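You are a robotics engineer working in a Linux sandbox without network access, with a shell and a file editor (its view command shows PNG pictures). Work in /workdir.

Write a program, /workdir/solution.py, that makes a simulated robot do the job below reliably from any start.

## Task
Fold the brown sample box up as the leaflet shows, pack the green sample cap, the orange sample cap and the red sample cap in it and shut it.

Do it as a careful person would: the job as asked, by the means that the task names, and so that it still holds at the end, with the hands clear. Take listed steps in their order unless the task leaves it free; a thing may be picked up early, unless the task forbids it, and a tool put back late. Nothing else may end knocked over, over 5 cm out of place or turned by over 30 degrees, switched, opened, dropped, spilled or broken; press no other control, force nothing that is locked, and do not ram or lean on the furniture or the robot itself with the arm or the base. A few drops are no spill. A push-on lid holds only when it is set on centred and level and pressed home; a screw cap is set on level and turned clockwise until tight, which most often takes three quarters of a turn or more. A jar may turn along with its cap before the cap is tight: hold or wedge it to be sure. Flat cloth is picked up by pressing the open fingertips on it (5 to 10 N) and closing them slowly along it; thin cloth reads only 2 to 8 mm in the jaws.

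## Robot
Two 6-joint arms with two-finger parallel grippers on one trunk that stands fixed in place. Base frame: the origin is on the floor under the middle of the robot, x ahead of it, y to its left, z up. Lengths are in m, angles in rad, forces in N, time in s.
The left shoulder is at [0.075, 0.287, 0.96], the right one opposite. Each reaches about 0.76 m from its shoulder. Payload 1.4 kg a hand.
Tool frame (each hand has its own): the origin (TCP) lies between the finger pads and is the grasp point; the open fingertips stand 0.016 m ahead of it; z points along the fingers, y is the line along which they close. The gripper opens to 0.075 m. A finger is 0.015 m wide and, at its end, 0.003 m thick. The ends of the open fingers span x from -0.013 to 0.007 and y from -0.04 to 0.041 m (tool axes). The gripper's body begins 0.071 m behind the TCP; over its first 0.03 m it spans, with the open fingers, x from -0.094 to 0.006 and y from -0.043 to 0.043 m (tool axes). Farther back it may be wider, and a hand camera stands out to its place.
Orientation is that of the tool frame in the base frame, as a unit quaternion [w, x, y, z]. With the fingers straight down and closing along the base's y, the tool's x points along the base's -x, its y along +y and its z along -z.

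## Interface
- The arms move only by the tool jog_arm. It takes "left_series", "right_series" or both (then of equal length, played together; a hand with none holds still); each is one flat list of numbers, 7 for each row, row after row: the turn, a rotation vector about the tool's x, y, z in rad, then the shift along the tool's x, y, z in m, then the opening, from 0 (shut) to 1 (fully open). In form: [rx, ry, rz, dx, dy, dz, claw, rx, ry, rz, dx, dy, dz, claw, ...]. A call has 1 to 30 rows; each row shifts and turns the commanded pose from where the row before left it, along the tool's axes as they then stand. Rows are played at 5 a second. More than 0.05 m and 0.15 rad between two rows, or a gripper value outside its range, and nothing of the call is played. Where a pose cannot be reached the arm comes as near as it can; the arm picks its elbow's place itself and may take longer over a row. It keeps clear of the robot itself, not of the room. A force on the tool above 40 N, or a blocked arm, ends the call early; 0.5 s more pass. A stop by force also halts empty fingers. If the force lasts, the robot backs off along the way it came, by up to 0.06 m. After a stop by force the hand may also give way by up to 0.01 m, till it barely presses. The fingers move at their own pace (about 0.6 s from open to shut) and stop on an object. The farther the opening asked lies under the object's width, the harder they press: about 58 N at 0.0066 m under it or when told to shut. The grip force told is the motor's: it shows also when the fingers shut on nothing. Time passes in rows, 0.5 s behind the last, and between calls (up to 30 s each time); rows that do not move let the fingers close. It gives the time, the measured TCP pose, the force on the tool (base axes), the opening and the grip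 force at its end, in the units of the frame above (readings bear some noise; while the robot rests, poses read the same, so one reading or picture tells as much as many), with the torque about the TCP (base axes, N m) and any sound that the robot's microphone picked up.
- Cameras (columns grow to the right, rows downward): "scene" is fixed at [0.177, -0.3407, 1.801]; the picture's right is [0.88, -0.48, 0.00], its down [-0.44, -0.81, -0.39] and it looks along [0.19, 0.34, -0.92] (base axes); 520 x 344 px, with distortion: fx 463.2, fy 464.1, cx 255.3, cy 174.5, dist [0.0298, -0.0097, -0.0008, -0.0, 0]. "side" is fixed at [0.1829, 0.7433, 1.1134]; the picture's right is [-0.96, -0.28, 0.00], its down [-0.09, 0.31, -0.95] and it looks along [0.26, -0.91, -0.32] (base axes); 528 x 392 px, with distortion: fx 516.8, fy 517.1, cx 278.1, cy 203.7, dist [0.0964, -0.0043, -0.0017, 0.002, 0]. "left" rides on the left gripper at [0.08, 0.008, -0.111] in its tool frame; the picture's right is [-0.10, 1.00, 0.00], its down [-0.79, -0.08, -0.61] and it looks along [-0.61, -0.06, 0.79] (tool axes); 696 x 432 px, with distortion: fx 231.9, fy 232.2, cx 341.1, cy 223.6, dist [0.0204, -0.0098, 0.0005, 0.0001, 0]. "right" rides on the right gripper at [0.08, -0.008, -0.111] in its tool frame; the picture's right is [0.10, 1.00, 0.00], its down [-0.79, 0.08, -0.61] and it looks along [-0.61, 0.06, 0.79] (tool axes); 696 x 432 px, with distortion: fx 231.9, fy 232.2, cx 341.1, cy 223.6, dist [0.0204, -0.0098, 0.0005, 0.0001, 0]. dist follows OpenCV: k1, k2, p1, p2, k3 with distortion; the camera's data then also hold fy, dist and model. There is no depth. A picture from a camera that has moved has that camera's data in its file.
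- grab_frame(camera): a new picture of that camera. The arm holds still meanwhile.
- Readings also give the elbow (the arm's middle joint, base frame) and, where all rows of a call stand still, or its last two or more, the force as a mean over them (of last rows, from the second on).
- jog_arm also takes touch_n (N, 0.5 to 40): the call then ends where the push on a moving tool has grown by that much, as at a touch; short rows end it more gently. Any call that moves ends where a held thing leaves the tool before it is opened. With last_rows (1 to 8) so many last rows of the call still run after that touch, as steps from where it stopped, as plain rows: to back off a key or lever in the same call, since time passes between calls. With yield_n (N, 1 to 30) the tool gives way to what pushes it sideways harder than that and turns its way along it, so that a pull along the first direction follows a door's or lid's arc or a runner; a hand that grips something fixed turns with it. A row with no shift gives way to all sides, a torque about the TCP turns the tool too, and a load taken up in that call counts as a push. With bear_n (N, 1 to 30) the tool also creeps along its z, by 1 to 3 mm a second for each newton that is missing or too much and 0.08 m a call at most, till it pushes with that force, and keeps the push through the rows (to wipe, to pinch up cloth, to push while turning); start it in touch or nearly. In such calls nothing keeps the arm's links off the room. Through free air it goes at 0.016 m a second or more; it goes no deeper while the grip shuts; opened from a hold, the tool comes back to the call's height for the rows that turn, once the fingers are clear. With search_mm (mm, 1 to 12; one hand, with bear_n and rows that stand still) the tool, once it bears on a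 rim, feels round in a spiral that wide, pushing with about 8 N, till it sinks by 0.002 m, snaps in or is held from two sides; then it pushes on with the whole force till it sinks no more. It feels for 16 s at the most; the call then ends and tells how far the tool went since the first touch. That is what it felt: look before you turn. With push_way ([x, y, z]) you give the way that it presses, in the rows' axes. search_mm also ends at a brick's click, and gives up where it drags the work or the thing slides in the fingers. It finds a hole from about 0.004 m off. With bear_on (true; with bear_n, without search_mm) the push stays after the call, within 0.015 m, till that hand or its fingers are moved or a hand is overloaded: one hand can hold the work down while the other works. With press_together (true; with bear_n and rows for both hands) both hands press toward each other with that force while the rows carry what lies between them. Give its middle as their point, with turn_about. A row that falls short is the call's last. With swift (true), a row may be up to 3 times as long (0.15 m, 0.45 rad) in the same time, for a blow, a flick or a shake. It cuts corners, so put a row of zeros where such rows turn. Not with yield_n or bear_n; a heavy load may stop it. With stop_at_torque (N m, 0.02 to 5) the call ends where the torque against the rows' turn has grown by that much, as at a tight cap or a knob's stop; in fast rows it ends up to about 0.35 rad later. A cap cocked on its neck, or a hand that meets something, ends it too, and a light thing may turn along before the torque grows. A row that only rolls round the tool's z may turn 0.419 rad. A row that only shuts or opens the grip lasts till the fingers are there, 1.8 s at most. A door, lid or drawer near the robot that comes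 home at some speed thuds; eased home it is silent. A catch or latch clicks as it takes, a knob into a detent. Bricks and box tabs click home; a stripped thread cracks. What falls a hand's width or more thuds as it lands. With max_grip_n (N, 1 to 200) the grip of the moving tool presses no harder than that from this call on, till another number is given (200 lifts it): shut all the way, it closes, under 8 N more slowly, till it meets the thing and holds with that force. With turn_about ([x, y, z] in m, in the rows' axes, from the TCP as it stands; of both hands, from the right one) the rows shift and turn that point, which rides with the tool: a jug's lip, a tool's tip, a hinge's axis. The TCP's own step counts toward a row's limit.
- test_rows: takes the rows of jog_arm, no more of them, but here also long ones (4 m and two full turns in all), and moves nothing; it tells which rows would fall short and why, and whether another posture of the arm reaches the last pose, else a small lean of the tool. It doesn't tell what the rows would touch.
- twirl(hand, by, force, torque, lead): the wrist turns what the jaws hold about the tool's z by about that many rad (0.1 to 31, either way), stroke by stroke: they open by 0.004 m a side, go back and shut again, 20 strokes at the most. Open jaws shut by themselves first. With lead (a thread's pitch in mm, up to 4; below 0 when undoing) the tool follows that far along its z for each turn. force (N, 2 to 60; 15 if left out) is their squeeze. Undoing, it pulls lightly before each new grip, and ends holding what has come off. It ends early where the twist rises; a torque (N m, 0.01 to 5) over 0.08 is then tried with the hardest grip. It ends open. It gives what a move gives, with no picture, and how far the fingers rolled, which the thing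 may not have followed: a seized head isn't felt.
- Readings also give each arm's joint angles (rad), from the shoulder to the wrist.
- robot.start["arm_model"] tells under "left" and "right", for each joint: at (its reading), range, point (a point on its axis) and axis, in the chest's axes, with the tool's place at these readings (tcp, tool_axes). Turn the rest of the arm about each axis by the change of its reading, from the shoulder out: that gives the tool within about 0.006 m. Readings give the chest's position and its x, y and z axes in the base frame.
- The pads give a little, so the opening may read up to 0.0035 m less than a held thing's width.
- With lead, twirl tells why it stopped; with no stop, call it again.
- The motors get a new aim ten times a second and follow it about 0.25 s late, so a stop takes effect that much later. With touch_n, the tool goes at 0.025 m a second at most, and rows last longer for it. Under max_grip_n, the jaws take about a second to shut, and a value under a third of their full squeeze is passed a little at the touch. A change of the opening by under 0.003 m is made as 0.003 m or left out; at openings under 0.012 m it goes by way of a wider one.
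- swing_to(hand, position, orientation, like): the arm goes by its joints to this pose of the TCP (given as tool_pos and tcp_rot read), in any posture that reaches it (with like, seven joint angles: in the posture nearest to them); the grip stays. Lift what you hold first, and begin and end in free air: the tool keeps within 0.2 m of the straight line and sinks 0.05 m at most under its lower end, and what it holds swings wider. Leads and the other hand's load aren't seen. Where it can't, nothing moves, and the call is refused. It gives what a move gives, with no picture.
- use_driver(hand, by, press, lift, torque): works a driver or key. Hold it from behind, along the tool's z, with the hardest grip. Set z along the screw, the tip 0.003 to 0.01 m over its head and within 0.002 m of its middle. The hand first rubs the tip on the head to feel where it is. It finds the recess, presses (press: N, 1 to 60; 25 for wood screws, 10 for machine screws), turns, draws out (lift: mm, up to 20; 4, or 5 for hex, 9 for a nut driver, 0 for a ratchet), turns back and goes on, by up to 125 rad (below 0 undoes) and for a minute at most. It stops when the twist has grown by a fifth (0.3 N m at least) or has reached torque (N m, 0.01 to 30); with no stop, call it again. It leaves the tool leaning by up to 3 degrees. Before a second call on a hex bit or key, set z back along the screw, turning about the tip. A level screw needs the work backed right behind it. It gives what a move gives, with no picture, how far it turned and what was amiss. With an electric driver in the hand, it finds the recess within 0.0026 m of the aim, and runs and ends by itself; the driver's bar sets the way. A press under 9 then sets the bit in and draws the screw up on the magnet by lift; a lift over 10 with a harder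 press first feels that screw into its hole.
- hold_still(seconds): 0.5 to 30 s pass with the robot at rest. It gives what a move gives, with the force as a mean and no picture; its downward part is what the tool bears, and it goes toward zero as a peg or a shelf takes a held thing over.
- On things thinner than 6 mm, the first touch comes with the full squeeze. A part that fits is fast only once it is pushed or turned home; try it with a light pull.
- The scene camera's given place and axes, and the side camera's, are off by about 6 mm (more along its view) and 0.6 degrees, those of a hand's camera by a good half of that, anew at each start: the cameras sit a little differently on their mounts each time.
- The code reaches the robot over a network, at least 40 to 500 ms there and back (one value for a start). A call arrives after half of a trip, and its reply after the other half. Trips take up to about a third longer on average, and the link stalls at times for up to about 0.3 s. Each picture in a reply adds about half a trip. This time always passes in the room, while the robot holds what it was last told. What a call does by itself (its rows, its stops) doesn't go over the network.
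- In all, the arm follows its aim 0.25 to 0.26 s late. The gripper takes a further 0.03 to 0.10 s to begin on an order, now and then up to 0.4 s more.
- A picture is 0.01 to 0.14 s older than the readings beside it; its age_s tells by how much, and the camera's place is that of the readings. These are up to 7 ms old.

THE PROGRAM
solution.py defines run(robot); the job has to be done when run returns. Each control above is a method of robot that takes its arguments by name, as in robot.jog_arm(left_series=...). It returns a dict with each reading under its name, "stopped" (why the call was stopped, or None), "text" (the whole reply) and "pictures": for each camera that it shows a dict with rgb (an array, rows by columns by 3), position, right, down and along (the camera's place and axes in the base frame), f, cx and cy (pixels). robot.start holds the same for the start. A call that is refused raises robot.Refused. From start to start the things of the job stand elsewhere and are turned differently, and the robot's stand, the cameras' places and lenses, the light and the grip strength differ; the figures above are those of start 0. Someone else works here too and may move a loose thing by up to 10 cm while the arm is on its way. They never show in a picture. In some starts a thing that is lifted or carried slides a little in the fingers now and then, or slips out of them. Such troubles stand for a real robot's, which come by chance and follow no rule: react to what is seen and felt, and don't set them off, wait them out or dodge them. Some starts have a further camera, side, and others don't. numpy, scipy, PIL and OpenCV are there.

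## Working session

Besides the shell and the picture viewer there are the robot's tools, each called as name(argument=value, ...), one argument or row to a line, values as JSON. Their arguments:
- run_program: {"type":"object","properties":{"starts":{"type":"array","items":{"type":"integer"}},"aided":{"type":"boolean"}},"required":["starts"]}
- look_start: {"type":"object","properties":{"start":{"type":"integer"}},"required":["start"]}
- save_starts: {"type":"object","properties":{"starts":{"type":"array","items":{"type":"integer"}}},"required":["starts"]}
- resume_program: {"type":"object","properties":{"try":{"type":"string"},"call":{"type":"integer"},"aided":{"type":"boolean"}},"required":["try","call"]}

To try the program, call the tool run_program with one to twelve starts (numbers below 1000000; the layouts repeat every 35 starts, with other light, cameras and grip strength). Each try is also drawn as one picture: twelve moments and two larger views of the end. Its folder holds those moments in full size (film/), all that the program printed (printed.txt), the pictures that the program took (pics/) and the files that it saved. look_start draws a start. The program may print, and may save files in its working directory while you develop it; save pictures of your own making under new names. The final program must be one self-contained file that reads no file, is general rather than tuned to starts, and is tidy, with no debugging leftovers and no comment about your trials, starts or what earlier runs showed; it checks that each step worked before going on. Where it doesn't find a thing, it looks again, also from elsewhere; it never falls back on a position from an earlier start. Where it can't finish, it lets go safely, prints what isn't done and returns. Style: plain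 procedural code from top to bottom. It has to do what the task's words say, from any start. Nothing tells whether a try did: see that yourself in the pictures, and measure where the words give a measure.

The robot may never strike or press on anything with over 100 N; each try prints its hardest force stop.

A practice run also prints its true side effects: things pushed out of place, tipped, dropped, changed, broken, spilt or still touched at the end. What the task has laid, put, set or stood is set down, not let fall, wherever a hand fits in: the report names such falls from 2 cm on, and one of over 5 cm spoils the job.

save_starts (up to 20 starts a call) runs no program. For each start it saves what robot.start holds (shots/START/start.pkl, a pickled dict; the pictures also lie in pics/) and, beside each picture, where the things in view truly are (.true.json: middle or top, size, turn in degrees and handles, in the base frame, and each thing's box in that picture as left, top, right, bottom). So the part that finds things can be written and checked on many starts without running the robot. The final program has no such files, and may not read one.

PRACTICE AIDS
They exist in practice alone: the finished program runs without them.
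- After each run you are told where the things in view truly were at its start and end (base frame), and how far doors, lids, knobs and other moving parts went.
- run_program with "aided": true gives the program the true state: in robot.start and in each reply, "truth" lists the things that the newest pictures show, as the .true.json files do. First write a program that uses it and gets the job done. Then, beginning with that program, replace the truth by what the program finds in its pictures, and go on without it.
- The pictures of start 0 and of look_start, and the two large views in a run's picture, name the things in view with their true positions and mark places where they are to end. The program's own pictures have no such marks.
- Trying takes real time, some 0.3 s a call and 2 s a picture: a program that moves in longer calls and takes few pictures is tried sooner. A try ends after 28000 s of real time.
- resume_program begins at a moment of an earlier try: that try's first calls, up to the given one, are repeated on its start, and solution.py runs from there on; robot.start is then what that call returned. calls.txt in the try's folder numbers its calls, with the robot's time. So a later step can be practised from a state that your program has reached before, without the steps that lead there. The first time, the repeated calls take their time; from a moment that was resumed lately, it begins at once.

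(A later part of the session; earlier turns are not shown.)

run_program(
  starts=[276241,170334,641053,726807,761739,937582,218737,113635,347822,765973,841201,298638],
)

```text
start 276241: the program ran to its end; ended at 1316 s after 686 calls; force stops 0; side effects: none; picture: runs/085_start276241/film.png
truly, at the start (base frame, m): brown sample box middle [0.331, 0.053, 0.741], turned -77.0 degrees; sample cap middle [0.326, 0.297, 0.753], turned 68.0 degrees; brown sample box inside top [0.333, 0.053, 0.743], turned -77.0 degrees; sample cap middle [0.256, -0.189, 0.753], turned -130.0 degrees; sample cap middle [0.427, -0.221, 0.753], turned 38.0 degrees; brown sample box right front ear middle [0.271, -0.086, 0.741], turned to 0.0 degrees (shut 90.0, open 0.0); brown sample box right side middle [0.358, -0.066, 0.741], turned to 0.0 degrees (shut 90.0, open 0.0); brown sample box left back ear middle [0.389, 0.191, 0.741], turned to 0.0 degrees (shut 90.0, open 0.0); brown sample box left side middle [0.304, 0.172, 0.741], turned to 0.0 degrees (shut 90.0, open 0.0); brown sample box right back ear middle [0.442, -0.047, 0.741], turned to 0.0 degrees (shut 90.0, open 0.0); brown sample box front wall middle [0.246, 0.034, 0.741], turned to -0.0 degrees (shut 90.0, open 0.0); brown sample box left lid wing middle [0.474, 0.2, 0.741], turned to 0.0 degrees (shut 90.0, open 0.0); brown sample box wall top middle [0.223, 0.028, 0.741], turned to -0.0 degrees (shut 90.0, open 0.0); brown sample box left front ear middle [0.217, 0.152, 0.741], turned to 0.0 degrees (shut 90.0, open 0.0); brown sample box inner wall middle [0.2, 0.023, 0.741], turned to 0.0 degrees (shut 90.0, open 0.0); brown sample box back wall middle [0.416, 0.072, 0.741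], turned to -0.0 degrees (shut 90.0, open 0.0)
truly, at the end (base frame, m): brown sample box middle [0.37, -0.118, 0.741], turned 6.0 degrees; sample cap middle [0.311, -0.135, 0.756], turned 43.0 degrees; brown sample box inside top [0.369, -0.117, 0.743], turned 6.0 degrees; sample cap middle [0.367, -0.094, 0.756], turned -123.0 degrees; sample cap middle [0.428, -0.121, 0.756], turned 45.0 degrees; brown sample box left front ear middle [0.301, -0.189, 0.762], turned to 89.5 degrees (shut 90.0, open 0.0); brown sample box wall top middle [0.376, -0.182, 0.783], turned to 89.6 degrees (shut 90.0, open 0.0); brown sample box front wall middle [0.376, -0.185, 0.762], turned to 89.3 degrees (shut 90.0, open 0.0); brown sample box inner wall middle [0.376, -0.178, 0.762], turned to 89.4 degrees (shut 90.0, open 0.0); brown sample box lid flap middle [0.375, -0.173, 0.76], turned to 83.5 degrees (shut 90.0, open 0.0); brown sample box left side middle [0.269, -0.129, 0.762], turned to 90.3 degrees (shut 90.0, open 0.0); brown sample box left lid wing middle [0.272, -0.123, 0.764], turned to 88.9 degrees (shut 90.0, open 0.0); brown sample box lid middle [0.369, -0.111, 0.779], turned to 95.9 degrees (shut 90.0, open 0.0); brown sample box right front ear middle [0.452, -0.174, 0.762], turned to 89.5 degrees (shut 90.0, open 0.0); brown sample box left back ear middle [0.285, -0.063, 0.762], turned to 89.3 degrees (shut 90.0, open 0.0); brown sample box back wall middle [0.363, -0.051, 0.762], turned to 87.1 degrees (shut 90.0, open 0.0)
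truly, parts that move: brown sample box right front ear turns from 90 (shut) to 0 (open) degrees: 0 at the start, -29.6 to 145.4 on the way, 89.5 at the end; brown sample box right side turns from 90 (shut) to 0 (open) degrees: 0 at the start, 0 to 148.6 on the way, 89.7 at the end; brown sample box left back ear turns from 90 (shut) to 0 (open) degrees: 0 at the start, -33.4 to 146.1 on the way, 89.3 at the end; brown sample box left side turns from 90 (shut) to 0 (open) degrees: 0 at the start, -0.1 to 149.3 on the way, 90.3 at the end; brown sample box right back ear turns from 90 (shut) to 0 (open) degrees: 0 at the start, -30.3 to 146.6 on the way, 89.3 at the end; brown sample box front wall turns from 90 (shut) to 0 (open) degrees: -0 at the start, -0.1 to 90.6 on the way, 89.3 at the end; brown sample box left lid wing turns from 90 (shut) to 0 (open) degrees: 0 at the start, -1 to 151.5 on the way, 88.9 at the end; brown sample box wall top turns from 90 (shut) to 0 (open) degrees: -0 at the start, -0 to 98.5 on the way, 89.6 at the end
green cap: a move was cut short (out of reach)
The box is folded, packed and shut.

start 170334: the program ran to its end; ended at 1196 s after 629 calls; force stops 0; side effects: none; picture: runs/085_start170334/film.png
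truly, at the start (base frame, m): brown sample box middle [0.453, -0.036, 0.741], turned -98.0 degrees; sample cap middle [0.407, 0.206, 0.753], turned 170.0 degrees; brown sample box inside top [0.455, -0.036, 0.743], turned -98.0 degrees; sample cap middle [0.648, -0.278, 0.753], turned -101.0 degrees; sample cap middle [0.553, -0.309, 0.753], turned 117.0 degrees; brown sample box right front ear middle [0.348, -0.145, 0.741], turned to 0.0 degrees (shut 90.0, open 0.0); brown sample box right side middle [0.436, -0.157, 0.741], turned to 0.0 degrees (shut 90.0, open 0.0); brown sample box inner wall middle [0.32, -0.018, 0.741], turned to 0.0 degrees (shut 90.0, open 0.0); brown sample box wall top middle [0.343, -0.021, 0.741], turned to -0.0 degrees (shut 90.0, open 0.0); brown sample box left front ear middle [0.381, 0.097, 0.741], turned to 0.0 degrees (shut 90.0, open 0.0); brown sample box front wall middle [0.366, -0.024, 0.741], turned to -0.0 degrees (shut 90.0, open 0.0); brown sample box right back ear middle [0.522, -0.169, 0.741], turned to 0.0 degrees (shut 90.0, open 0.0); brown sample box left side middle [0.469, 0.085, 0.741], turned to 0.0 degrees (shut 90.0, open 0.0); brown sample box back wall middle [0.539, -0.048, 0.741], turned to -0.0 degrees (shut 90.0, open 0.0); brown sample box right lid wing middle [0.608, -0.17, 0.741], turned to 0.0 degrees (shut 90.0, open 0.0); brown sample box left back ear middle [0.555, 0.073, 0.741], turned to 0.0 degrees (shut 90.0, open 0.0)
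truly, at the end (base frame, m): brown sample box middle [0.416, -0.063, 0.741], turned 6.0 degrees; sample cap middle [0.353, -0.081, 0.756], turned 178.0 degrees; brown sample box inside top [0.416, -0.061, 0.743], turned 6.0 degrees; sample cap middle [0.415, -0.036, 0.756], turned -93.0 degrees; sample cap middle [0.479, -0.067, 0.756], turned 121.0 degrees; brown sample box left front ear middle [0.347, -0.134, 0.762], turned to 89.5 degrees (shut 90.0, open 0.0); brown sample box wall top middle [0.423, -0.126, 0.783], turned to 90.1 degrees (shut 90.0, open 0.0); brown sample box front wall middle [0.423, -0.13, 0.762], turned to 89.3 degrees (shut 90.0, open 0.0); brown sample box inner wall middle [0.423, -0.122, 0.762], turned to 88.9 degrees (shut 90.0, open 0.0); brown sample box left side middle [0.315, -0.073, 0.762], turned to 90.0 degrees (shut 90.0, open 0.0); brown sample box lid flap middle [0.422, -0.118, 0.76], turned to 83.5 degrees (shut 90.0, open 0.0); brown sample box left lid wing middle [0.319, -0.068, 0.764], turned to 89.0 degrees (shut 90.0, open 0.0); brown sample box left back ear middle [0.332, -0.008, 0.762], turned to 89.3 degrees (shut 90.0, open 0.0); brown sample box lid middle [0.416, -0.056, 0.779], turned to 96.0 degrees (shut 90.0, open 0.0); brown sample box right front ear middle [0.498, -0.118, 0.762], turned to 89.5 degrees (shut 90.0, open 0.0); brown sample box back wall middle [0.41, 0.004, 0.762], turned to 87.1 degrees (shut 90.0, open 0.0)
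truly, parts that move: brown sample box right front ear turns from 90 (shut) to 0 (open) degrees: 0 at the start, -33.1 to 145.2 on the way, 89.5 at the end; brown sample box right side turns from 90 (shut) to 0 (open) degrees: 0 at the start, -0.1 to 149.4 on the way, 90.2 at the end; brown sample box inner wall turns from 90 (shut) to 0 (open) degrees: 0 at the start, -1.9 to 107.9 on the way, 88.9 at the end; brown sample box wall top turns from 90 (shut) to 0 (open) degrees: -0 at the start, -0.1 to 98.6 on the way, 90.1 at the end; brown sample box left front ear turns from 90 (shut) to 0 (open) degrees: 0 at the start, -30.6 to 146 on the way, 89.5 at the end; brown sample box front wall turns from 90 (shut) to 0 (open) degrees: -0 at the start, -0.1 to 90.7 on the way, 89.3 at the end; brown sample box right back ear turns from 90 (shut) to 0 (open) degrees: 0 at the start, -33.7 to 146.1 on the way, 89.3 at the end; brown sample box left side turns from 90 (shut) to 0 (open) degrees: 0 at the start, -0.1 to 148.8 on the way, 90 at the end
The box is folded, packed and shut.

start 641053: the program ran to its end; ended at 1274 s after 650 calls; force stops 0; side effects: none; picture: runs/085_start641053/film.png
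truly, at the start (base frame, m): brown sample box middle [0.394, 0.107, 0.741], turned -71.0 degrees; sample cap middle [0.423, 0.364, 0.753], turned -21.0 degrees; brown sample box inside top [0.395, 0.108, 0.743], turned -71.0 degrees; sample cap middle [0.312, -0.109, 0.753], turned -19.0 degrees; sample cap middle [0.561, -0.105, 0.753], turned 58.0 degrees; brown sample box left side middle [0.353, 0.222, 0.741], turned to 0.0 degrees (shut 90.0, open 0.0); brown sample box left front ear middle [0.27, 0.193, 0.741], turned to 0.0 degrees (shut 90.0, open 0.0); brown sample box right front ear middle [0.35, -0.037, 0.741], turned to 0.0 degrees (shut 90.0, open 0.0); brown sample box inner wall middle [0.267, 0.063, 0.741], turned to -0.0 degrees (shut 90.0, open 0.0); brown sample box wall top middle [0.289, 0.071, 0.741], turned to -0.0 degrees (shut 90.0, open 0.0); brown sample box left back ear middle [0.435, 0.251, 0.741], turned to 0.0 degrees (shut 90.0, open 0.0); brown sample box front wall middle [0.311, 0.078, 0.741], turned to -0.0 degrees (shut 90.0, open 0.0); brown sample box right side middle [0.434, -0.008, 0.741], turned to 0.0 degrees (shut 90.0, open 0.0); brown sample box back wall middle [0.476, 0.136, 0.741], turned to -0.0 degrees (shut 90.0, open 0.0); brown sample box left lid wing middle [0.519, 0.27, 0.741], turned to 0.0 degrees (shut 90.0, open 0.0); brown sample box lid middle [0.553, 0.163, 0.741], turned to -0.0 degrees (shut 90.0, open 0.0)
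truly, at the end (base frame, m): brown sample box middle [0.379, -0.023, 0.741], turned 4.0 degrees; sample cap middle [0.315, -0.039, 0.756], turned -16.0 degrees; brown sample box inside top [0.379, -0.021, 0.743], turned 4.0 degrees; sample cap middle [0.375, 0.002, 0.756], turned -13.0 degrees; sample cap middle [0.433, -0.029, 0.756], turned 35.0 degrees; brown sample box left back ear middle [0.296, 0.035, 0.762], turned to 89.3 degrees (shut 90.0, open 0.0); brown sample box back wall middle [0.374, 0.045, 0.762], turned to 87.1 degrees (shut 90.0, open 0.0); brown sample box left front ear middle [0.308, -0.091, 0.762], turned to 89.5 degrees (shut 90.0, open 0.0); brown sample box wall top middle [0.384, -0.086, 0.782], turned to 91.3 degrees (shut 90.0, open 0.0); brown sample box front wall middle [0.384, -0.089, 0.762], turned to 89.3 degrees (shut 90.0, open 0.0); brown sample box right back ear middle [0.452, 0.046, 0.762], turned to 89.3 degrees (shut 90.0, open 0.0); brown sample box inner wall middle [0.384, -0.082, 0.762], turned to 87.7 degrees (shut 90.0, open 0.0); brown sample box lid flap middle [0.383, -0.078, 0.76], turned to 83.4 degrees (shut 90.0, open 0.0); brown sample box lid middle [0.379, -0.016, 0.779], turned to 96.0 degrees (shut 90.0, open 0.0); brown sample box left lid wing middle [0.282, -0.024, 0.764], turned to 89.5 degrees (shut 90.0, open 0.0); brown sample box left side middle [0.278, -0.03, 0.762], turned to 89.8 degrees (shut 90.0, open 0.0)
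truly, parts that move: brown sample box left side turns from 90 (shut) to 0 (open) degrees: 0 at the start, 0 to 148.4 on the way, 89.8 at the end; brown sample box left front ear turns from 90 (shut) to 0 (open) degrees: 0 at the start, -28.9 to 146.3 on the way, 89.5 at the end; brown sample box right front ear turns from 90 (shut) to 0 (open) degrees: 0 at the start, -30.7 to 145.9 on the way, 89.5 at the end; brown sample box inner wall turns from 90 (shut) to 0 (open) degrees: -0 at the start, -1.7 to 100.3 on the way, 87.7 at the end; brown sample box wall top turns from 90 (shut) to 0 (open) degrees: -0 at the start, -0.1 to 98.6 on the way, 91.3 at the end; brown sample box left back ear turns from 90 (shut) to 0 (open) degrees: 0 at the start, -29.5 to 145.4 on the way, 89.3 at the end; brown sample box front wall turns from 90 (shut) to 0 (open) degrees: -0 at the start, -0.4 to 90.7 on the way, 89.3 at the end; brown sample box right side turns from 90 (shut) to 0 (open) degrees: 0 at the start, -0.1 to 148.9 on the way, 90.1 at the end
The box is folded, packed and shut.

start 726807: the program ran to its end; ended at 1263 s after 671 calls; force stops 1, the hardest at 40 N; side effects: none; picture: runs/085_start726807/film.png
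truly, at the start (base frame, m): brown sample box middle [0.472, -0.092, 0.741], turned -117.0 degrees; sample cap middle [0.396, 0.18, 0.753], turned -112.0 degrees; brown sample box inside top [0.473, -0.093, 0.743], turned -117.0 degrees; sample cap middle [0.414, -0.33, 0.753], turned -93.0 degrees; sample cap middle [0.542, -0.34, 0.753], turned 120.0 degrees; brown sample box inner wall middle [0.352, -0.031, 0.741], turned to 0.0 degrees (shut 90.0, open 0.0); brown sample box right front ear middle [0.337, -0.161, 0.741], turned to 0.0 degrees (shut 90.0, open 0.0); brown sample box wall top middle [0.372, -0.042, 0.741], turned to -0.0 degrees (shut 90.0, open 0.0); brown sample box right side middle [0.416, -0.201, 0.741], turned to 0.0 degrees (shut 90.0, open 0.0); brown sample box front wall middle [0.394, -0.053, 0.741], turned to -0.0 degrees (shut 90.0, open 0.0); brown sample box left front ear middle [0.447, 0.057, 0.741], turned to 0.0 degrees (shut 90.0, open 0.0); brown sample box right back ear middle [0.494, -0.24, 0.741], turned to 0.0 degrees (shut 90.0, open 0.0); brown sample box left side middle [0.527, 0.017, 0.741], turned to 0.0 degrees (shut 90.0, open 0.0); brown sample box back wall middle [0.549, -0.132, 0.741], turned to -0.0 degrees (shut 90.0, open 0.0); brown sample box right lid wing middle [0.574, -0.27, 0.741], turned to 0.0 degrees (shut 90.0, open 0.0); brown sample box lid middle [0.623, -0.169, 0.741], turned to -0.0 degrees (shut 90.0, open 0.0)
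truly, at the end (base frame, m): brown sample box middle [0.415, -0.062, 0.741], turned 7.0 degrees; sample cap middle [0.355, -0.081, 0.756], turned -106.0 degrees; brown sample box inside top [0.415, -0.06, 0.743], turned 7.0 degrees; sample cap middle [0.409, -0.037, 0.756], turned -87.0 degrees; sample cap middle [0.475, -0.067, 0.756], turned 127.0 degrees; brown sample box left front ear middle [0.347, -0.134, 0.762], turned to 89.5 degrees (shut 90.0, open 0.0); brown sample box wall top middle [0.423, -0.125, 0.782], turned to 92.4 degrees (shut 90.0, open 0.0); brown sample box front wall middle [0.423, -0.128, 0.762], turned to 89.3 degrees (shut 90.0, open 0.0); brown sample box inner wall middle [0.422, -0.121, 0.762], turned to 86.6 degrees (shut 90.0, open 0.0); brown sample box left side middle [0.314, -0.074, 0.762], turned to 90.0 degrees (shut 90.0, open 0.0); brown sample box lid flap middle [0.422, -0.117, 0.76], turned to 83.4 degrees (shut 90.0, open 0.0); brown sample box left lid wing middle [0.318, -0.068, 0.764], turned to 89.1 degrees (shut 90.0, open 0.0); brown sample box lid middle [0.414, -0.055, 0.779], turned to 96.0 degrees (shut 90.0, open 0.0); brown sample box left back ear middle [0.33, -0.008, 0.762], turned to 89.3 degrees (shut 90.0, open 0.0); brown sample box right front ear middle [0.498, -0.116, 0.762], turned to 89.5 degrees (shut 90.0, open 0.0); brown sample box back wall middle [0.407, 0.005, 0.762], turned to 87.1 degrees (shut 90.0, open 0.0)
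truly, parts that move: brown sample box inner wall turns from 90 (shut) to 0 (open) degrees: 0 at the start, -1.7 to 110.1 on the way, 86.6 at the end; brown sample box right front ear turns from 90 (shut) to 0 (open) degrees: 0 at the start, -35.6 to 144.6 on the way, 89.5 at the end; brown sample box wall top turns from 90 (shut) to 0 (open) degrees: -0 at the start, -0 to 98.6 on the way, 92.4 at the end; brown sample box right side turns from 90 (shut) to 0 (open) degrees: 0 at the start, -0.1 to 149.9 on the way, 89.8 at the end; brown sample box front wall turns from 90 (shut) to 0 (open) degrees: -0 at the start, -0.2 to 90.7 on the way, 89.3 at the end; brown sample box left front ear turns from 90 (shut) to 0 (open) degrees: 0 at the start, -34.7 to 145.8 on the way, 89.5 at the end; brown sample box right back ear turns from 90 (shut) to 0 (open) degrees: 0 at the start, -36.2 to 145.6 on the way, 89.3 at the end; brown sample box left side turns from 90 (shut) to 0 (open) degrees: 0 at the start, -0.1 to 149.8 on the way, 90 at the end
turn the blank round: a move was cut short (stopped in row 24 (left hand): the force on the tool passed its limit at 40 N (the readings are from after the stop); the commanded pose is now the measured one)
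turn the blank round: the left arm can't reach [0.615 0.026 0.793]
The box is folded, packed and shut.

start 761739: the program ran to its end; ended at 1496 s after 698 calls; force stops 1, the hardest at 40 N; side effects: none; picture: runs/085_start761739/film.png
truly, at the start (base frame, m): brown sample box middle [0.475, 0.025, 0.741], turned -70.0 degrees; sample cap middle [0.518, 0.291, 0.753], turned -105.0 degrees; brown sample box inside top [0.476, 0.025, 0.743], turned -70.0 degrees; sample cap middle [0.544, -0.235, 0.753], turned -144.0 degrees; sample cap middle [0.44, -0.299, 0.753], turned 26.0 degrees; brown sample box left front ear middle [0.349, 0.109, 0.741], turned to -0.0 degrees (shut 90.0, open 0.0); brown sample box inner wall middle [0.348, -0.021, 0.741], turned to 0.0 degrees (shut 90.0, open 0.0); brown sample box wall top middle [0.37, -0.013, 0.741], turned to -0.0 degrees (shut 90.0, open 0.0); brown sample box left side middle [0.433, 0.139, 0.741], turned to 0.0 degrees (shut 90.0, open 0.0); brown sample box front wall middle [0.393, -0.005, 0.741], turned to -0.0 degrees (shut 90.0, open 0.0); brown sample box left back ear middle [0.514, 0.169, 0.741], turned to 0.0 degrees (shut 90.0, open 0.0); brown sample box right front ear middle [0.433, -0.12, 0.741], turned to -0.0 degrees (shut 90.0, open 0.0); brown sample box back wall middle [0.557, 0.055, 0.741], turned to -0.0 degrees (shut 90.0, open 0.0); brown sample box right side middle [0.517, -0.09, 0.741], turned to 0.0 degrees (shut 90.0, open 0.0)
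truly, at the end (base frame, m): brown sample box middle [0.418, -0.053, 0.741], turned 7.0 degrees; sample cap middle [0.358, -0.071, 0.756], turned -100.0 degrees; brown sample box inside top [0.417, -0.051, 0.743], turned 7.0 degrees; sample cap middle [0.419, -0.026, 0.756], turned -152.0 degrees; sample cap middle [0.481, -0.057, 0.756], turned 32.0 degrees; brown sample box left front ear middle [0.349, -0.125, 0.762], turned to 89.5 degrees (shut 90.0, open 0.0); brown sample box wall top middle [0.425, -0.116, 0.782], turned to 92.6 degrees (shut 90.0, open 0.0); brown sample box front wall middle [0.425, -0.12, 0.762], turned to 89.3 degrees (shut 90.0, open 0.0); brown sample box inner wall middle [0.424, -0.112, 0.762], turned to 86.4 degrees (shut 90.0, open 0.0); brown sample box left side middle [0.317, -0.065, 0.762], turned to 90.0 degrees (shut 90.0, open 0.0); brown sample box lid flap middle [0.424, -0.108, 0.76], turned to 83.4 degrees (shut 90.0, open 0.0); brown sample box left lid wing middle [0.32, -0.059, 0.764], turned to 89.2 degrees (shut 90.0, open 0.0); brown sample box left back ear middle [0.333, 0.001, 0.762], turned to 89.3 degrees (shut 90.0, open 0.0); brown sample box back wall middle [0.41, 0.014, 0.762], turned to 87.1 degrees (shut 90.0, open 0.0); brown sample box lid middle [0.417, -0.046, 0.779], turned to 96.0 degrees (shut 90.0, open 0.0); brown sample box right front ear middle [0.5, -0.107, 0.762], turned to 89.5 degrees (shut 90.0, open 0.0)
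truly, parts that move: brown sample box left front ear turns from 90 (shut) to 0 (open) degrees: -0 at the start, -32.4 to 145.1 on the way, 89.5 at the end; brown sample box inner wall turns from 90 (shut) to 0 (open) degrees: 0 at the start, -2.9 to 110 on the way, 86.4 at the end; brown sample box wall top turns from 90 (shut) to 0 (open) degrees: -0 at the start, -0.1 to 98.6 on the way, 92.6 at the end; brown sample box left side turns from 90 (shut) to 0 (open) degrees: 0 at the start, -0.1 to 149.2 on the way, 90 at the end; brown sample box front wall turns from 90 (shut) to 0 (open) degrees: -0 at the start, -0.3 to 90.9 on the way, 89.3 at the end; brown sample box left back ear turns from 90 (shut) to 0 (open) degrees: 0 at the start, -33.1 to 144.9 on the way, 89.3 at the end; brown sample box right front ear turns from 90 (shut) to 0 (open) degrees: -0 at the start, -27.8 to 143.4 on the way, 89.5 at the end; brown sample box back wall turns from 90 (shut) to 0 (open) degrees: -0 at the start, -0.5 to 90.7 on the way, 87.1 at the end
turn the blank round: a move was cut short (stopped in row 22 (right hand): the force on the tool passed its limit at 40 N (the readings are from after the stop); the commanded pose is now the measured one)
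green cap: the right hand isn't holding the cap, or holds card with it
The box is folded, packed and shut.

start 937582: the program ran to its end; ended at 1241 s after 670 calls; force stops 0; side effects: none; picture: runs/085_start937582/film.png
truly, at the start (base frame, m): brown sample box middle [0.377, -0.04, 0.741], turned -166.0 degrees; sample cap middle [0.368, 0.231, 0.753], turned 111.0 degrees; brown sample box inside top [0.377, -0.042, 0.743], turned -166.0 degrees; sample cap middle [0.272, -0.4, 0.753], turned 124.0 degrees; sample cap middle [0.415, -0.38, 0.753], turned 139.0 degrees; brown sample box right front ear middle [0.237, 0.017, 0.741], turned to -0.0 degrees (shut 90.0, open 0.0); brown sample box right side middle [0.258, -0.069, 0.741], turned to 0.0 degrees (shut 90.0, open 0.0); brown sample box front wall middle [0.356, 0.044, 0.741], turned to -0.0 degrees (shut 90.0, open 0.0); brown sample box wall top middle [0.35, 0.068, 0.741], turned to -0.0 degrees (shut 90.0, open 0.0); brown sample box inner wall middle [0.344, 0.09, 0.741], turned to 0.0 degrees (shut 90.0, open 0.0); brown sample box right lid wing middle [0.309, -0.234, 0.741], turned to 0.0 degrees (shut 90.0, open 0.0); brown sample box right back ear middle [0.279, -0.153, 0.741], turned to 0.0 degrees (shut 90.0, open 0.0); brown sample box lid middle [0.417, -0.205, 0.741], turned to -0.0 degrees (shut 90.0, open 0.0); brown sample box back wall middle [0.397, -0.125, 0.741], turned to -0.0 degrees (shut 90.0, open 0.0); brown sample box lid flap middle [0.435, -0.28, 0.741], turned to 0.0 degrees (shut 90.0, open 0.0); brown sample box left front ear middle [0.474, 0.075, 0.741], turned to -0.0 degrees (shut 90.0, open 0.0)
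truly, at the end (base frame, m): brown sample box middle [0.361, -0.067, 0.741], turned 6.0 degrees; sample cap middle [0.305, -0.085, 0.756], turned 89.0 degrees; brown sample box inside top [0.361, -0.065, 0.743], turned 6.0 degrees; sample cap middle [0.36, -0.043, 0.756], turned 116.0 degrees; sample cap middle [0.421, -0.072, 0.756], turned 147.0 degrees; brown sample box left front ear middle [0.293, -0.138, 0.762], turned to 89.5 degrees (shut 90.0, open 0.0); brown sample box wall top middle [0.368, -0.13, 0.783], turned to 89.4 degrees (shut 90.0, open 0.0); brown sample box front wall middle [0.369, -0.133, 0.762], turned to 89.3 degrees (shut 90.0, open 0.0); brown sample box inner wall middle [0.368, -0.126, 0.763], turned to 89.7 degrees (shut 90.0, open 0.0); brown sample box lid flap middle [0.367, -0.121, 0.76], turned to 83.5 degrees (shut 90.0, open 0.0); brown sample box left side middle [0.26, -0.078, 0.762], turned to 90.1 degrees (shut 90.0, open 0.0); brown sample box left lid wing middle [0.264, -0.072, 0.764], turned to 89.0 degrees (shut 90.0, open 0.0); leaflet middle [0.504, 0.5, 0.873], turned -90.0 degrees; brown sample box right front ear middle [0.444, -0.121, 0.762], turned to 89.5 degrees (shut 90.0, open 0.0); brown sample box lid middle [0.36, -0.06, 0.779], turned to 96.0 degrees (shut 90.0, open 0.0); brown sample box back wall middle [0.354, 0.001, 0.762], turned to 87.1 degrees (shut 90.0, open 0.0)
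truly, parts that move: brown sample box right front ear turns from 90 (shut) to 0 (open) degrees: -0 at the start, -28.3 to 146.5 on the way, 89.5 at the end; brown sample box right side turns from 90 (shut) to 0 (open) degrees: 0 at the start, 0 to 148.3 on the way, 89.8 at the end; brown sample box front wall turns from 90 (shut) to 0 (open) degrees: -0 at the start, -0.4 to 90.7 on the way, 89.3 at the end; brown sample box wall top turns from 90 (shut) to 0 (open) degrees: -0 at the start, -0.1 to 98.6 on the way, 89.4 at the end; brown sample box inner wall turns from 90 (shut) to 0 (open) degrees: 0 at the start, -1.5 to 100.6 on the way, 89.7 at the end; brown sample box right lid wing turns from 90 (shut) to 0 (open) degrees: 0 at the start, -0.3 to 152.3 on the way, 89.3 at the end; brown sample box right back ear turns from 90 (shut) to 0 (open) degrees: 0 at the start, -28.9 to 144.5 on the way, 89.3 at the end; brown sample box lid turns from 90 (shut) to 0 (open) degrees: -0 at the start, -0.2 to 96 on the way, 96 at the end
The box is folded, packed and shut.

start 218737: the program ran to its end; ended at 1288 s after 668 calls; force stops 0; side effects: none; picture: runs/085_start218737/film.png
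truly, at the start (base frame, m): brown sample box middle [0.432, -0.05, 0.741], turned -87.0 degrees; sample cap middle [0.487, 0.24, 0.753], turned -156.0 degrees; brown sample box inside top [0.433, -0.05, 0.743], turned -87.0 degrees; sample cap middle [0.303, -0.276, 0.753], turned -146.0 degrees; sample cap middle [0.544, -0.249, 0.753], turned 48.0 degrees; brown sample box right front ear middle [0.35, -0.177, 0.741], turned to -0.0 degrees (shut 90.0, open 0.0); brown sample box right side middle [0.438, -0.172, 0.741], turned to 0.0 degrees (shut 90.0, open 0.0); brown sample box front wall middle [0.345, -0.055, 0.741], turned to -0.0 degrees (shut 90.0, open 0.0); brown sample box wall top middle [0.321, -0.056, 0.741], turned to -0.0 degrees (shut 90.0, open 0.0); brown sample box inner wall middle [0.297, -0.058, 0.741], turned to 0.0 degrees (shut 90.0, open 0.0); brown sample box right back ear middle [0.525, -0.167, 0.741], turned to 0.0 degrees (shut 90.0, open 0.0); brown sample box left front ear middle [0.336, 0.066, 0.741], turned to -0.0 degrees (shut 90.0, open 0.0); brown sample box back wall middle [0.519, -0.046, 0.741], turned to -0.0 degrees (shut 90.0, open 0.0); brown sample box left side middle [0.425, 0.072, 0.741], turned to 0.0 degrees (shut 90.0, open 0.0); brown sample box right lid wing middle [0.609, -0.153, 0.741], turned to 0.0 degrees (shut 90.0, open 0.0); brown sample box lid middle [0.601, -0.041, 0.741], turned to -0.0 degrees (shut 90.0, open 0.0)
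truly, at the end (base frame, m): brown sample box middle [0.371, -0.058, 0.741], turned 9.0 degrees; sample cap middle [0.315, -0.079, 0.756], turned -146.0 degrees; brown sample box inside top [0.371, -0.056, 0.743], turned 9.0 degrees; sample cap middle [0.369, -0.032, 0.756], turned -140.0 degrees; sample cap middle [0.433, -0.058, 0.756], turned 58.0 degrees; brown sample box left front ear middle [0.306, -0.132, 0.762], turned to 89.5 degrees (shut 90.0, open 0.0); brown sample box wall top middle [0.381, -0.12, 0.782], turned to 92.0 degrees (shut 90.0, open 0.0); brown sample box front wall middle [0.382, -0.124, 0.762], turned to 89.3 degrees (shut 90.0, open 0.0); brown sample box inner wall middle [0.38, -0.117, 0.762], turned to 87.0 degrees (shut 90.0, open 0.0); brown sample box lid flap middle [0.38, -0.112, 0.76], turned to 83.4 degrees (shut 90.0, open 0.0); brown sample box left side middle [0.271, -0.074, 0.762], turned to 90.2 degrees (shut 90.0, open 0.0); brown sample box left lid wing middle [0.274, -0.068, 0.764], turned to 89.4 degrees (shut 90.0, open 0.0); brown sample box right front ear middle [0.456, -0.108, 0.762], turned to 89.5 degrees (shut 90.0, open 0.0); brown sample box lid middle [0.37, -0.051, 0.779], turned to 96.0 degrees (shut 90.0, open 0.0); brown sample box back wall middle [0.36, 0.009, 0.762], turned to 87.1 degrees (shut 90.0, open 0.0); brown sample box left back ear middle [0.284, -0.007, 0.762], turned to 89.3 degrees (shut 90.0, open 0.0)
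truly, parts that move: brown sample box right front ear turns from 90 (shut) to 0 (open) degrees: -0 at the start, -30.6 to 145.6 on the way, 89.5 at the end; brown sample box right side turns from 90 (shut) to 0 (open) degrees: 0 at the start, -0.1 to 148.8 on the way, 89.8 at the end; brown sample box front wall turns from 90 (shut) to 0 (open) degrees: -0 at the start, -0.1 to 90.7 on the way, 89.3 at the end; brown sample box wall top turns from 90 (shut) to 0 (open) degrees: -0 at the start, -0.1 to 98.6 on the way, 92 at the end; brown sample box inner wall turns from 90 (shut) to 0 (open) degrees: 0 at the start, -2.5 to 110 on the way, 87 at the end; brown sample box right back ear turns from 90 (shut) to 0 (open) degrees: 0 at the start, -31.3 to 144.7 on the way, 89.3 at the end; brown sample box left front ear turns from 90 (shut) to 0 (open) degrees: -0 at the start, -29.5 to 147 on the way, 89.5 at the end; brown sample box back wall turns from 90 (shut) to 0 (open) degrees: -0 at the start, -0.4 to 90.7 on the way, 87.1 at the end
orange cap: the right hand isn't holding the cap, or holds card with it
The box is folded, packed and shut.

start 113635: the program ran to its end; ended at 1240 s after 613 calls; force stops 0; side effects: none; picture: runs/085_start113635/film.png
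truly, at the start (base frame, m): brown sample box middle [0.433, -0.043, 0.741], turned -43.0 degrees; sample cap middle [0.358, 0.209, 0.753], turned -125.0 degrees; brown sample box inside top [0.434, -0.042, 0.743], turned -43.0 degrees; sample cap middle [0.342, -0.282, 0.753], turned 105.0 degrees; sample cap middle [0.58, -0.23, 0.753], turned -150.0 degrees; brown sample box left side middle [0.343, 0.04, 0.741], turned to 0.0 degrees (shut 90.0, open 0.0); brown sample box left back ear middle [0.403, 0.103, 0.741], turned to 0.0 degrees (shut 90.0, open 0.0); brown sample box left front ear middle [0.283, -0.025, 0.741], turned to -0.0 degrees (shut 90.0, open 0.0); brown sample box inner wall middle [0.34, -0.141, 0.741], turned to 0.0 degrees (shut 90.0, open 0.0); brown sample box wall top middle [0.356, -0.124, 0.741], turned to -0.0 degrees (shut 90.0, open 0.0); brown sample box left lid wing middle [0.468, 0.159, 0.741], turned to 0.0 degrees (shut 90.0, open 0.0); brown sample box front wall middle [0.373, -0.107, 0.741], turned to -0.0 degrees (shut 90.0, open 0.0); brown sample box back wall middle [0.492, 0.02, 0.741], turned to -0.0 degrees (shut 90.0, open 0.0); brown sample box right front ear middle [0.461, -0.192, 0.741], turned to -0.0 degrees (shut 90.0, open 0.0); brown sample box lid middle [0.548, 0.08, 0.741], turned to -0.0 degrees (shut 90.0, open 0.0); brown sample box right side middle [0.522, -0.127, 0.741], turned to 0.0 degrees (shut 90.0, open 0.0)
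truly, at the end (base frame, m): brown sample box middle [0.369, -0.057, 0.741], turned 8.0 degrees; sample cap middle [0.308, -0.079, 0.756], turned -118.0 degrees; brown sample box inside top [0.369, -0.056, 0.743], turned 8.0 degrees; sample cap middle [0.363, -0.034, 0.756], turned 113.0 degrees; sample cap middle [0.428, -0.06, 0.756], turned -140.0 degrees; brown sample box left front ear middle [0.303, -0.131, 0.762], turned to 89.5 degrees (shut 90.0, open 0.0); brown sample box wall top middle [0.378, -0.12, 0.783], turned to 90.5 degrees (shut 90.0, open 0.0); brown sample box front wall middle [0.378, -0.124, 0.762], turned to 89.3 degrees (shut 90.0, open 0.0); brown sample box inner wall middle [0.377, -0.117, 0.762], turned to 88.5 degrees (shut 90.0, open 0.0); brown sample box lid flap middle [0.377, -0.112, 0.76], turned to 83.5 degrees (shut 90.0, open 0.0); brown sample box left side middle [0.269, -0.071, 0.762], turned to 90.3 degrees (shut 90.0, open 0.0); brown sample box left lid wing middle [0.272, -0.066, 0.764], turned to 89.2 degrees (shut 90.0, open 0.0); brown sample box right front ear middle [0.453, -0.11, 0.762], turned to 89.5 degrees (shut 90.0, open 0.0); brown sample box lid middle [0.368, -0.05, 0.779], turned to 96.0 degrees (shut 90.0, open 0.0); brown sample box back wall middle [0.36, 0.01, 0.762], turned to 87.1 degrees (shut 90.0, open 0.0); brown sample box left back ear middle [0.283, -0.005, 0.762], turned to 89.3 degrees (shut 90.0, open 0.0)
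truly, parts that move: brown sample box left side turns from 90 (shut) to 0 (open) degrees: 0 at the start, 0 to 148.2 on the way, 90.3 at the end; brown sample box left back ear turns from 90 (shut) to 0 (open) degrees: 0 at the start, -28.6 to 144.2 on the way, 89.3 at the end; brown sample box left front ear turns from 90 (shut) to 0 (open) degrees: -0 at the start, -28 to 145.6 on the way, 89.5 at the end; brown sample box inner wall turns from 90 (shut) to 0 (open) degrees: 0 at the start, -2.3 to 109.6 on the way, 88.5 at the end; brown sample box wall top turns from 90 (shut) to 0 (open) degrees: -0 at the start, -0.1 to 98.6 on the way, 90.5 at the end; brown sample box left lid wing turns from 90 (shut) to 0 (open) degrees: 0 at the start, -0.1 to 151.4 on the way, 89.2 at the end; brown sample box front wall turns from 90 (shut) to 0 (open) degrees: -0 at the start, -0.1 to 90.7 on the way, 89.3 at the end; brown sample box back wall turns from 90 (shut) to 0 (open) degrees: -0 at the start, -0.3 to 90.7 on the way, 87.1 at the end
The box is folded, packed and shut.

start 347822: the program ran to its end; ended at 1493 s after 724 calls; force stops 0; side effects: none; picture: runs/085_start347822/film.png
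truly, at the start (base frame, m): brown sample box middle [0.475, 0.012, 0.741], turned 115.0 degrees; sample cap middle [0.395, 0.209, 0.753], turned 17.0 degrees; brown sample box inside top [0.473, 0.012, 0.743], turned 115.0 degrees; sample cap middle [0.374, -0.262, 0.753], turned -145.0 degrees; sample cap middle [0.281, -0.334, 0.753], turned -20.0 degrees; brown sample box right lid wing middle [0.272, 0.04, 0.741], turned to 0.0 degrees (shut 90.0, open 0.0); brown sample box right back ear middle [0.344, 0.085, 0.741], turned to 0.0 degrees (shut 90.0, open 0.0); brown sample box lid middle [0.322, -0.06, 0.741], turned to -0.0 degrees (shut 90.0, open 0.0); brown sample box lid flap middle [0.252, -0.094, 0.741], turned to 0.0 degrees (shut 90.0, open 0.0); brown sample box back wall middle [0.396, -0.025, 0.741], turned to -0.0 degrees (shut 90.0, open 0.0); brown sample box left lid wing middle [0.368, -0.163, 0.741], turned to 0.0 degrees (shut 90.0, open 0.0); brown sample box right side middle [0.422, 0.123, 0.741], turned to 0.0 degrees (shut 90.0, open 0.0); brown sample box left back ear middle [0.449, -0.135, 0.741], turned to 0.0 degrees (shut 90.0, open 0.0); brown sample box right front ear middle [0.503, 0.161, 0.741], turned to -0.0 degrees (shut 90.0, open 0.0); brown sample box left side middle [0.527, -0.098, 0.741], turned to 0.0 degrees (shut 90.0, open 0.0); brown sample box front wall middle [0.554, 0.05, 0.741], turned to -0.0 degrees (shut 90.0, open 0.0)
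truly, at the end (base frame, m): brown sample box middle [0.357, -0.064, 0.741], turned 9.0 degrees; sample cap middle [0.299, -0.086, 0.756], turned -73.0 degrees; brown sample box inside top [0.356, -0.063, 0.743], turned 9.0 degrees; sample cap middle [0.35, -0.042, 0.756], turned -178.0 degrees; sample cap middle [0.417, -0.066, 0.756], turned -57.0 degrees; brown sample box left front ear middle [0.292, -0.139, 0.762], turned to 89.5 degrees (shut 90.0, open 0.0); brown sample box wall top middle [0.367, -0.127, 0.782], turned to 91.2 degrees (shut 90.0, open 0.0); brown sample box front wall middle [0.367, -0.13, 0.762], turned to 89.3 degrees (shut 90.0, open 0.0); brown sample box inner wall middle [0.366, -0.123, 0.762], turned to 87.8 degrees (shut 90.0, open 0.0); brown sample box lid flap middle [0.365, -0.119, 0.76], turned to 83.5 degrees (shut 90.0, open 0.0); brown sample box left side middle [0.257, -0.08, 0.762], turned to 90.3 degrees (shut 90.0, open 0.0); brown sample box left lid wing middle [0.26, -0.074, 0.764], turned to 88.9 degrees (shut 90.0, open 0.0); brown sample box lid middle [0.356, -0.057, 0.779], turned to 96.0 degrees (shut 90.0, open 0.0); brown sample box right front ear middle [0.442, -0.115, 0.762], turned to 89.5 degrees (shut 90.0, open 0.0); brown sample box back wall middle [0.346, 0.003, 0.762], turned to 87.1 degrees (shut 90.0, open 0.0); brown sample box left back ear middle [0.27, -0.014, 0.762], turned to 89.3 degrees (shut 90.0, open 0.0)
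truly, parts that move: brown sample box right lid wing turns from 90 (shut) to 0 (open) degrees: 0 at the start, -0.3 to 151.6 on the way, 89.2 at the end; brown sample box right back ear turns from 90 (shut) to 0 (open) degrees: 0 at the start, -27.8 to 144.2 on the way, 89.3 at the end; brown sample box lid turns from 90 (shut) to 0 (open) degrees: -0 at the start, -2.7 to 96 on the way, 96 at the end; brown sample box lid flap turns from 90 (shut) to 0 (open) degrees: 0 at the start, -3.9 to 107.5 on the way, 83.5 at the end; brown sample box back wall turns from 90 (shut) to 0 (open) degrees: -0 at the start, -0.3 to 90.7 on the way, 87.1 at the end; brown sample box left lid wing turns from 90 (shut) to 0 (open) degrees: 0 at the start, 0 to 151.4 on the way, 88.9 at the end; brown sample box right side turns from 90 (shut) to 0 (open) degrees: 0 at the start, -0.1 to 147.9 on the way, 89.8 at the end; brown sample box left back ear turns from 90 (shut) to 0 (open) degrees: 0 at the start, -31 to 144.2 on the way, 89.3 at the end
green cap: the left hand isn't holding the cap, or holds card with it
green cap: the fingers don't get down beside it
green cap: the fingers don't get down beside it
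green cap: the fingers don't get down beside it
green cap: it doesn't get down to its place
orange cap: the right hand isn't holding the cap, or holds card with it
The box is folded, packed and shut.

start 765973: the program ran to its end; ended at 1467 s after 646 calls; force stops 0; side effects: none; picture: runs/085_start765973/film.png
truly, at the start (base frame, m): brown sample box middle [0.339, -0.077, 0.741], turned -94.0 degrees; sample cap middle [0.438, 0.269, 0.753], turned 141.0 degrees; brown sample box inside top [0.341, -0.077, 0.743], turned -94.0 degrees; sample cap middle [0.349, -0.328, 0.753], turned 137.0 degrees; sample cap middle [0.599, -0.286, 0.753], turned -22.0 degrees; brown sample box left front ear middle [0.258, 0.051, 0.741], turned to 0.0 degrees (shut 90.0, open 0.0); brown sample box left side middle [0.346, 0.045, 0.741], turned to 0.0 degrees (shut 90.0, open 0.0); brown sample box right side middle [0.331, -0.199, 0.741], turned to 0.0 degrees (shut 90.0, open 0.0); brown sample box right front ear middle [0.243, -0.193, 0.741], turned to -0.0 degrees (shut 90.0, open 0.0); brown sample box right back ear middle [0.418, -0.204, 0.741], turned to 0.0 degrees (shut 90.0, open 0.0); brown sample box front wall middle [0.252, -0.071, 0.741], turned to -0.0 degrees (shut 90.0, open 0.0); brown sample box wall top middle [0.228, -0.07, 0.741], turned to -0.0 degrees (shut 90.0, open 0.0); brown sample box inner wall middle [0.205, -0.068, 0.741], turned to -0.0 degrees (shut 90.0, open 0.0); brown sample box left back ear middle [0.433, 0.04, 0.741], turned to 0.0 degrees (shut 90.0, open 0.0); brown sample box back wall middle [0.426, -0.082, 0.741], turned to -0.0 degrees (shut 90.0, open 0.0); brown sample box right lid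 wing middle [0.503, -0.199, 0.741], turned to 0.0 degrees (shut 90.0, open 0.0)
truly, at the end (base frame, m): brown sample box middle [0.369, -0.06, 0.741], turned 8.0 degrees; sample cap middle [0.313, -0.08, 0.756], turned 149.0 degrees; brown sample box inside top [0.369, -0.058, 0.743], turned 8.0 degrees; sample cap middle [0.368, -0.036, 0.756], turned 145.0 degrees; sample cap middle [0.424, -0.069, 0.756], turned -14.0 degrees; brown sample box left front ear middle [0.302, -0.133, 0.762], turned to 89.5 degrees (shut 90.0, open 0.0); brown sample box wall top middle [0.377, -0.123, 0.783], turned to 89.4 degrees (shut 90.0, open 0.0); brown sample box front wall middle [0.378, -0.126, 0.762], turned to 89.3 degrees (shut 90.0, open 0.0); brown sample box inner wall middle [0.377, -0.119, 0.763], turned to 89.6 degrees (shut 90.0, open 0.0); brown sample box lid flap middle [0.376, -0.115, 0.76], turned to 83.5 degrees (shut 90.0, open 0.0); brown sample box left side middle [0.268, -0.074, 0.762], turned to 89.8 degrees (shut 90.0, open 0.0); brown sample box left lid wing middle [0.272, -0.068, 0.764], turned to 89.5 degrees (shut 90.0, open 0.0); brown sample box right front ear middle [0.453, -0.113, 0.762], turned to 89.5 degrees (shut 90.0, open 0.0); brown sample box lid middle [0.368, -0.053, 0.779], turned to 95.9 degrees (shut 90.0, open 0.0); brown sample box back wall middle [0.36, 0.007, 0.762], turned to 87.1 degrees (shut 90.0, open 0.0); brown sample box left back ear middle [0.283, -0.008, 0.762], turned to 89.3 degrees (shut 90.0, open 0.0)
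truly, parts that move: brown sample box left front ear turns from 90 (shut) to 0 (open) degrees: 0 at the start, -31.4 to 145.5 on the way, 89.5 at the end; brown sample box left side turns from 90 (shut) to 0 (open) degrees: 0 at the start, 0 to 149 on the way, 89.8 at the end; brown sample box right side turns from 90 (shut) to 0 (open) degrees: 0 at the start, 0 to 148.1 on the way, 89.7 at the end; brown sample box right front ear turns from 90 (shut) to 0 (open) degrees: -0 at the start, -27.8 to 144.2 on the way, 89.5 at the end; brown sample box right back ear turns from 90 (shut) to 0 (open) degrees: 0 at the start, -28.2 to 144.6 on the way, 89.3 at the end; brown sample box front wall turns from 90 (shut) to 0 (open) degrees: -0 at the start, -0.2 to 90.7 on the way, 89.3 at the end; brown sample box wall top turns from 90 (shut) to 0 (open) degrees: -0 at the start, -0.1 to 98.6 on the way, 89.4 at the end; brown sample box inner wall turns from 90 (shut) to 0 (open) degrees: -0 at the start, -2 to 108.7 on the way, 89.6 at the end
The box is folded, packed and shut.

start 841201: the program ran to its end; ended at 1166 s after 621 calls; force stops 0; side effects: none; picture: runs/085_start841201/film.png
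truly, at the start (base frame, m): brown sample box middle [0.487, -0.045, 0.741], turned 73.0 degrees; sample cap middle [0.377, 0.207, 0.753], turned 176.0 degrees; brown sample box inside top [0.486, -0.045, 0.743], turned 73.0 degrees; sample cap middle [0.349, -0.268, 0.753], turned 5.0 degrees; sample cap middle [0.463, -0.367, 0.753], turned 152.0 degrees; brown sample box lid flap middle [0.251, 0.025, 0.741], turned to 0.0 degrees (shut 90.0, open 0.0); brown sample box lid middle [0.325, 0.003, 0.741], turned to -0.0 degrees (shut 90.0, open 0.0); brown sample box right lid wing middle [0.355, 0.111, 0.741], turned to 0.0 degrees (shut 90.0, open 0.0); brown sample box left back ear middle [0.37, -0.137, 0.741], turned to 0.0 degrees (shut 90.0, open 0.0); brown sample box left lid wing middle [0.291, -0.104, 0.741], turned to 0.0 degrees (shut 90.0, open 0.0); brown sample box back wall middle [0.404, -0.02, 0.741], turned to -0.0 degrees (shut 90.0, open 0.0); brown sample box left side middle [0.452, -0.162, 0.741], turned to 0.0 degrees (shut 90.0, open 0.0); brown sample box right back ear middle [0.439, 0.096, 0.741], turned to 0.0 degrees (shut 90.0, open 0.0); brown sample box left front ear middle [0.538, -0.188, 0.741], turned to 0.0 degrees (shut 90.0, open 0.0); brown sample box right side middle [0.522, 0.072, 0.741], turned to 0.0 degrees (shut 90.0, open 0.0); brown sample box front wall middle [0.571, -0.07, 0.741], turned to -0.0 degrees (shut 90.0, open 0.0)
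truly, at the end (base frame, m): brown sample box middle [0.368, -0.069, 0.741], turned 5.0 degrees; sample cap middle [0.311, -0.087, 0.756], turned 177.0 degrees; brown sample box inside top [0.368, -0.067, 0.743], turned 5.0 degrees; sample cap middle [0.367, -0.042, 0.756], turned 12.0 degrees; sample cap middle [0.423, -0.075, 0.756], turned 159.0 degrees; brown sample box left front ear middle [0.298, -0.139, 0.762], turned to 89.5 degrees (shut 90.0, open 0.0); brown sample box wall top middle [0.373, -0.132, 0.783], turned to 86.0 degrees (shut 90.0, open 0.0); brown sample box front wall middle [0.373, -0.136, 0.762], turned to 89.3 degrees (shut 90.0, open 0.0); brown sample box inner wall middle [0.373, -0.129, 0.763], turned to 93.0 degrees (shut 90.0, open 0.0); brown sample box lid flap middle [0.372, -0.124, 0.76], turned to 83.5 degrees (shut 90.0, open 0.0); brown sample box left side middle [0.267, -0.078, 0.762], turned to 90.5 degrees (shut 90.0, open 0.0); brown sample box left lid wing middle [0.27, -0.072, 0.764], turned to 89.3 degrees (shut 90.0, open 0.0); brown sample box right front ear middle [0.449, -0.126, 0.762], turned to 89.5 degrees (shut 90.0, open 0.0); brown sample box lid middle [0.367, -0.062, 0.779], turned to 96.0 degrees (shut 90.0, open 0.0); brown sample box left back ear middle [0.285, -0.012, 0.762], turned to 89.3 degrees (shut 90.0, open 0.0); brown sample box back wall middle [0.362, -0.002, 0.762], turned to 87.1 degrees (shut 90.0, open 0.0)
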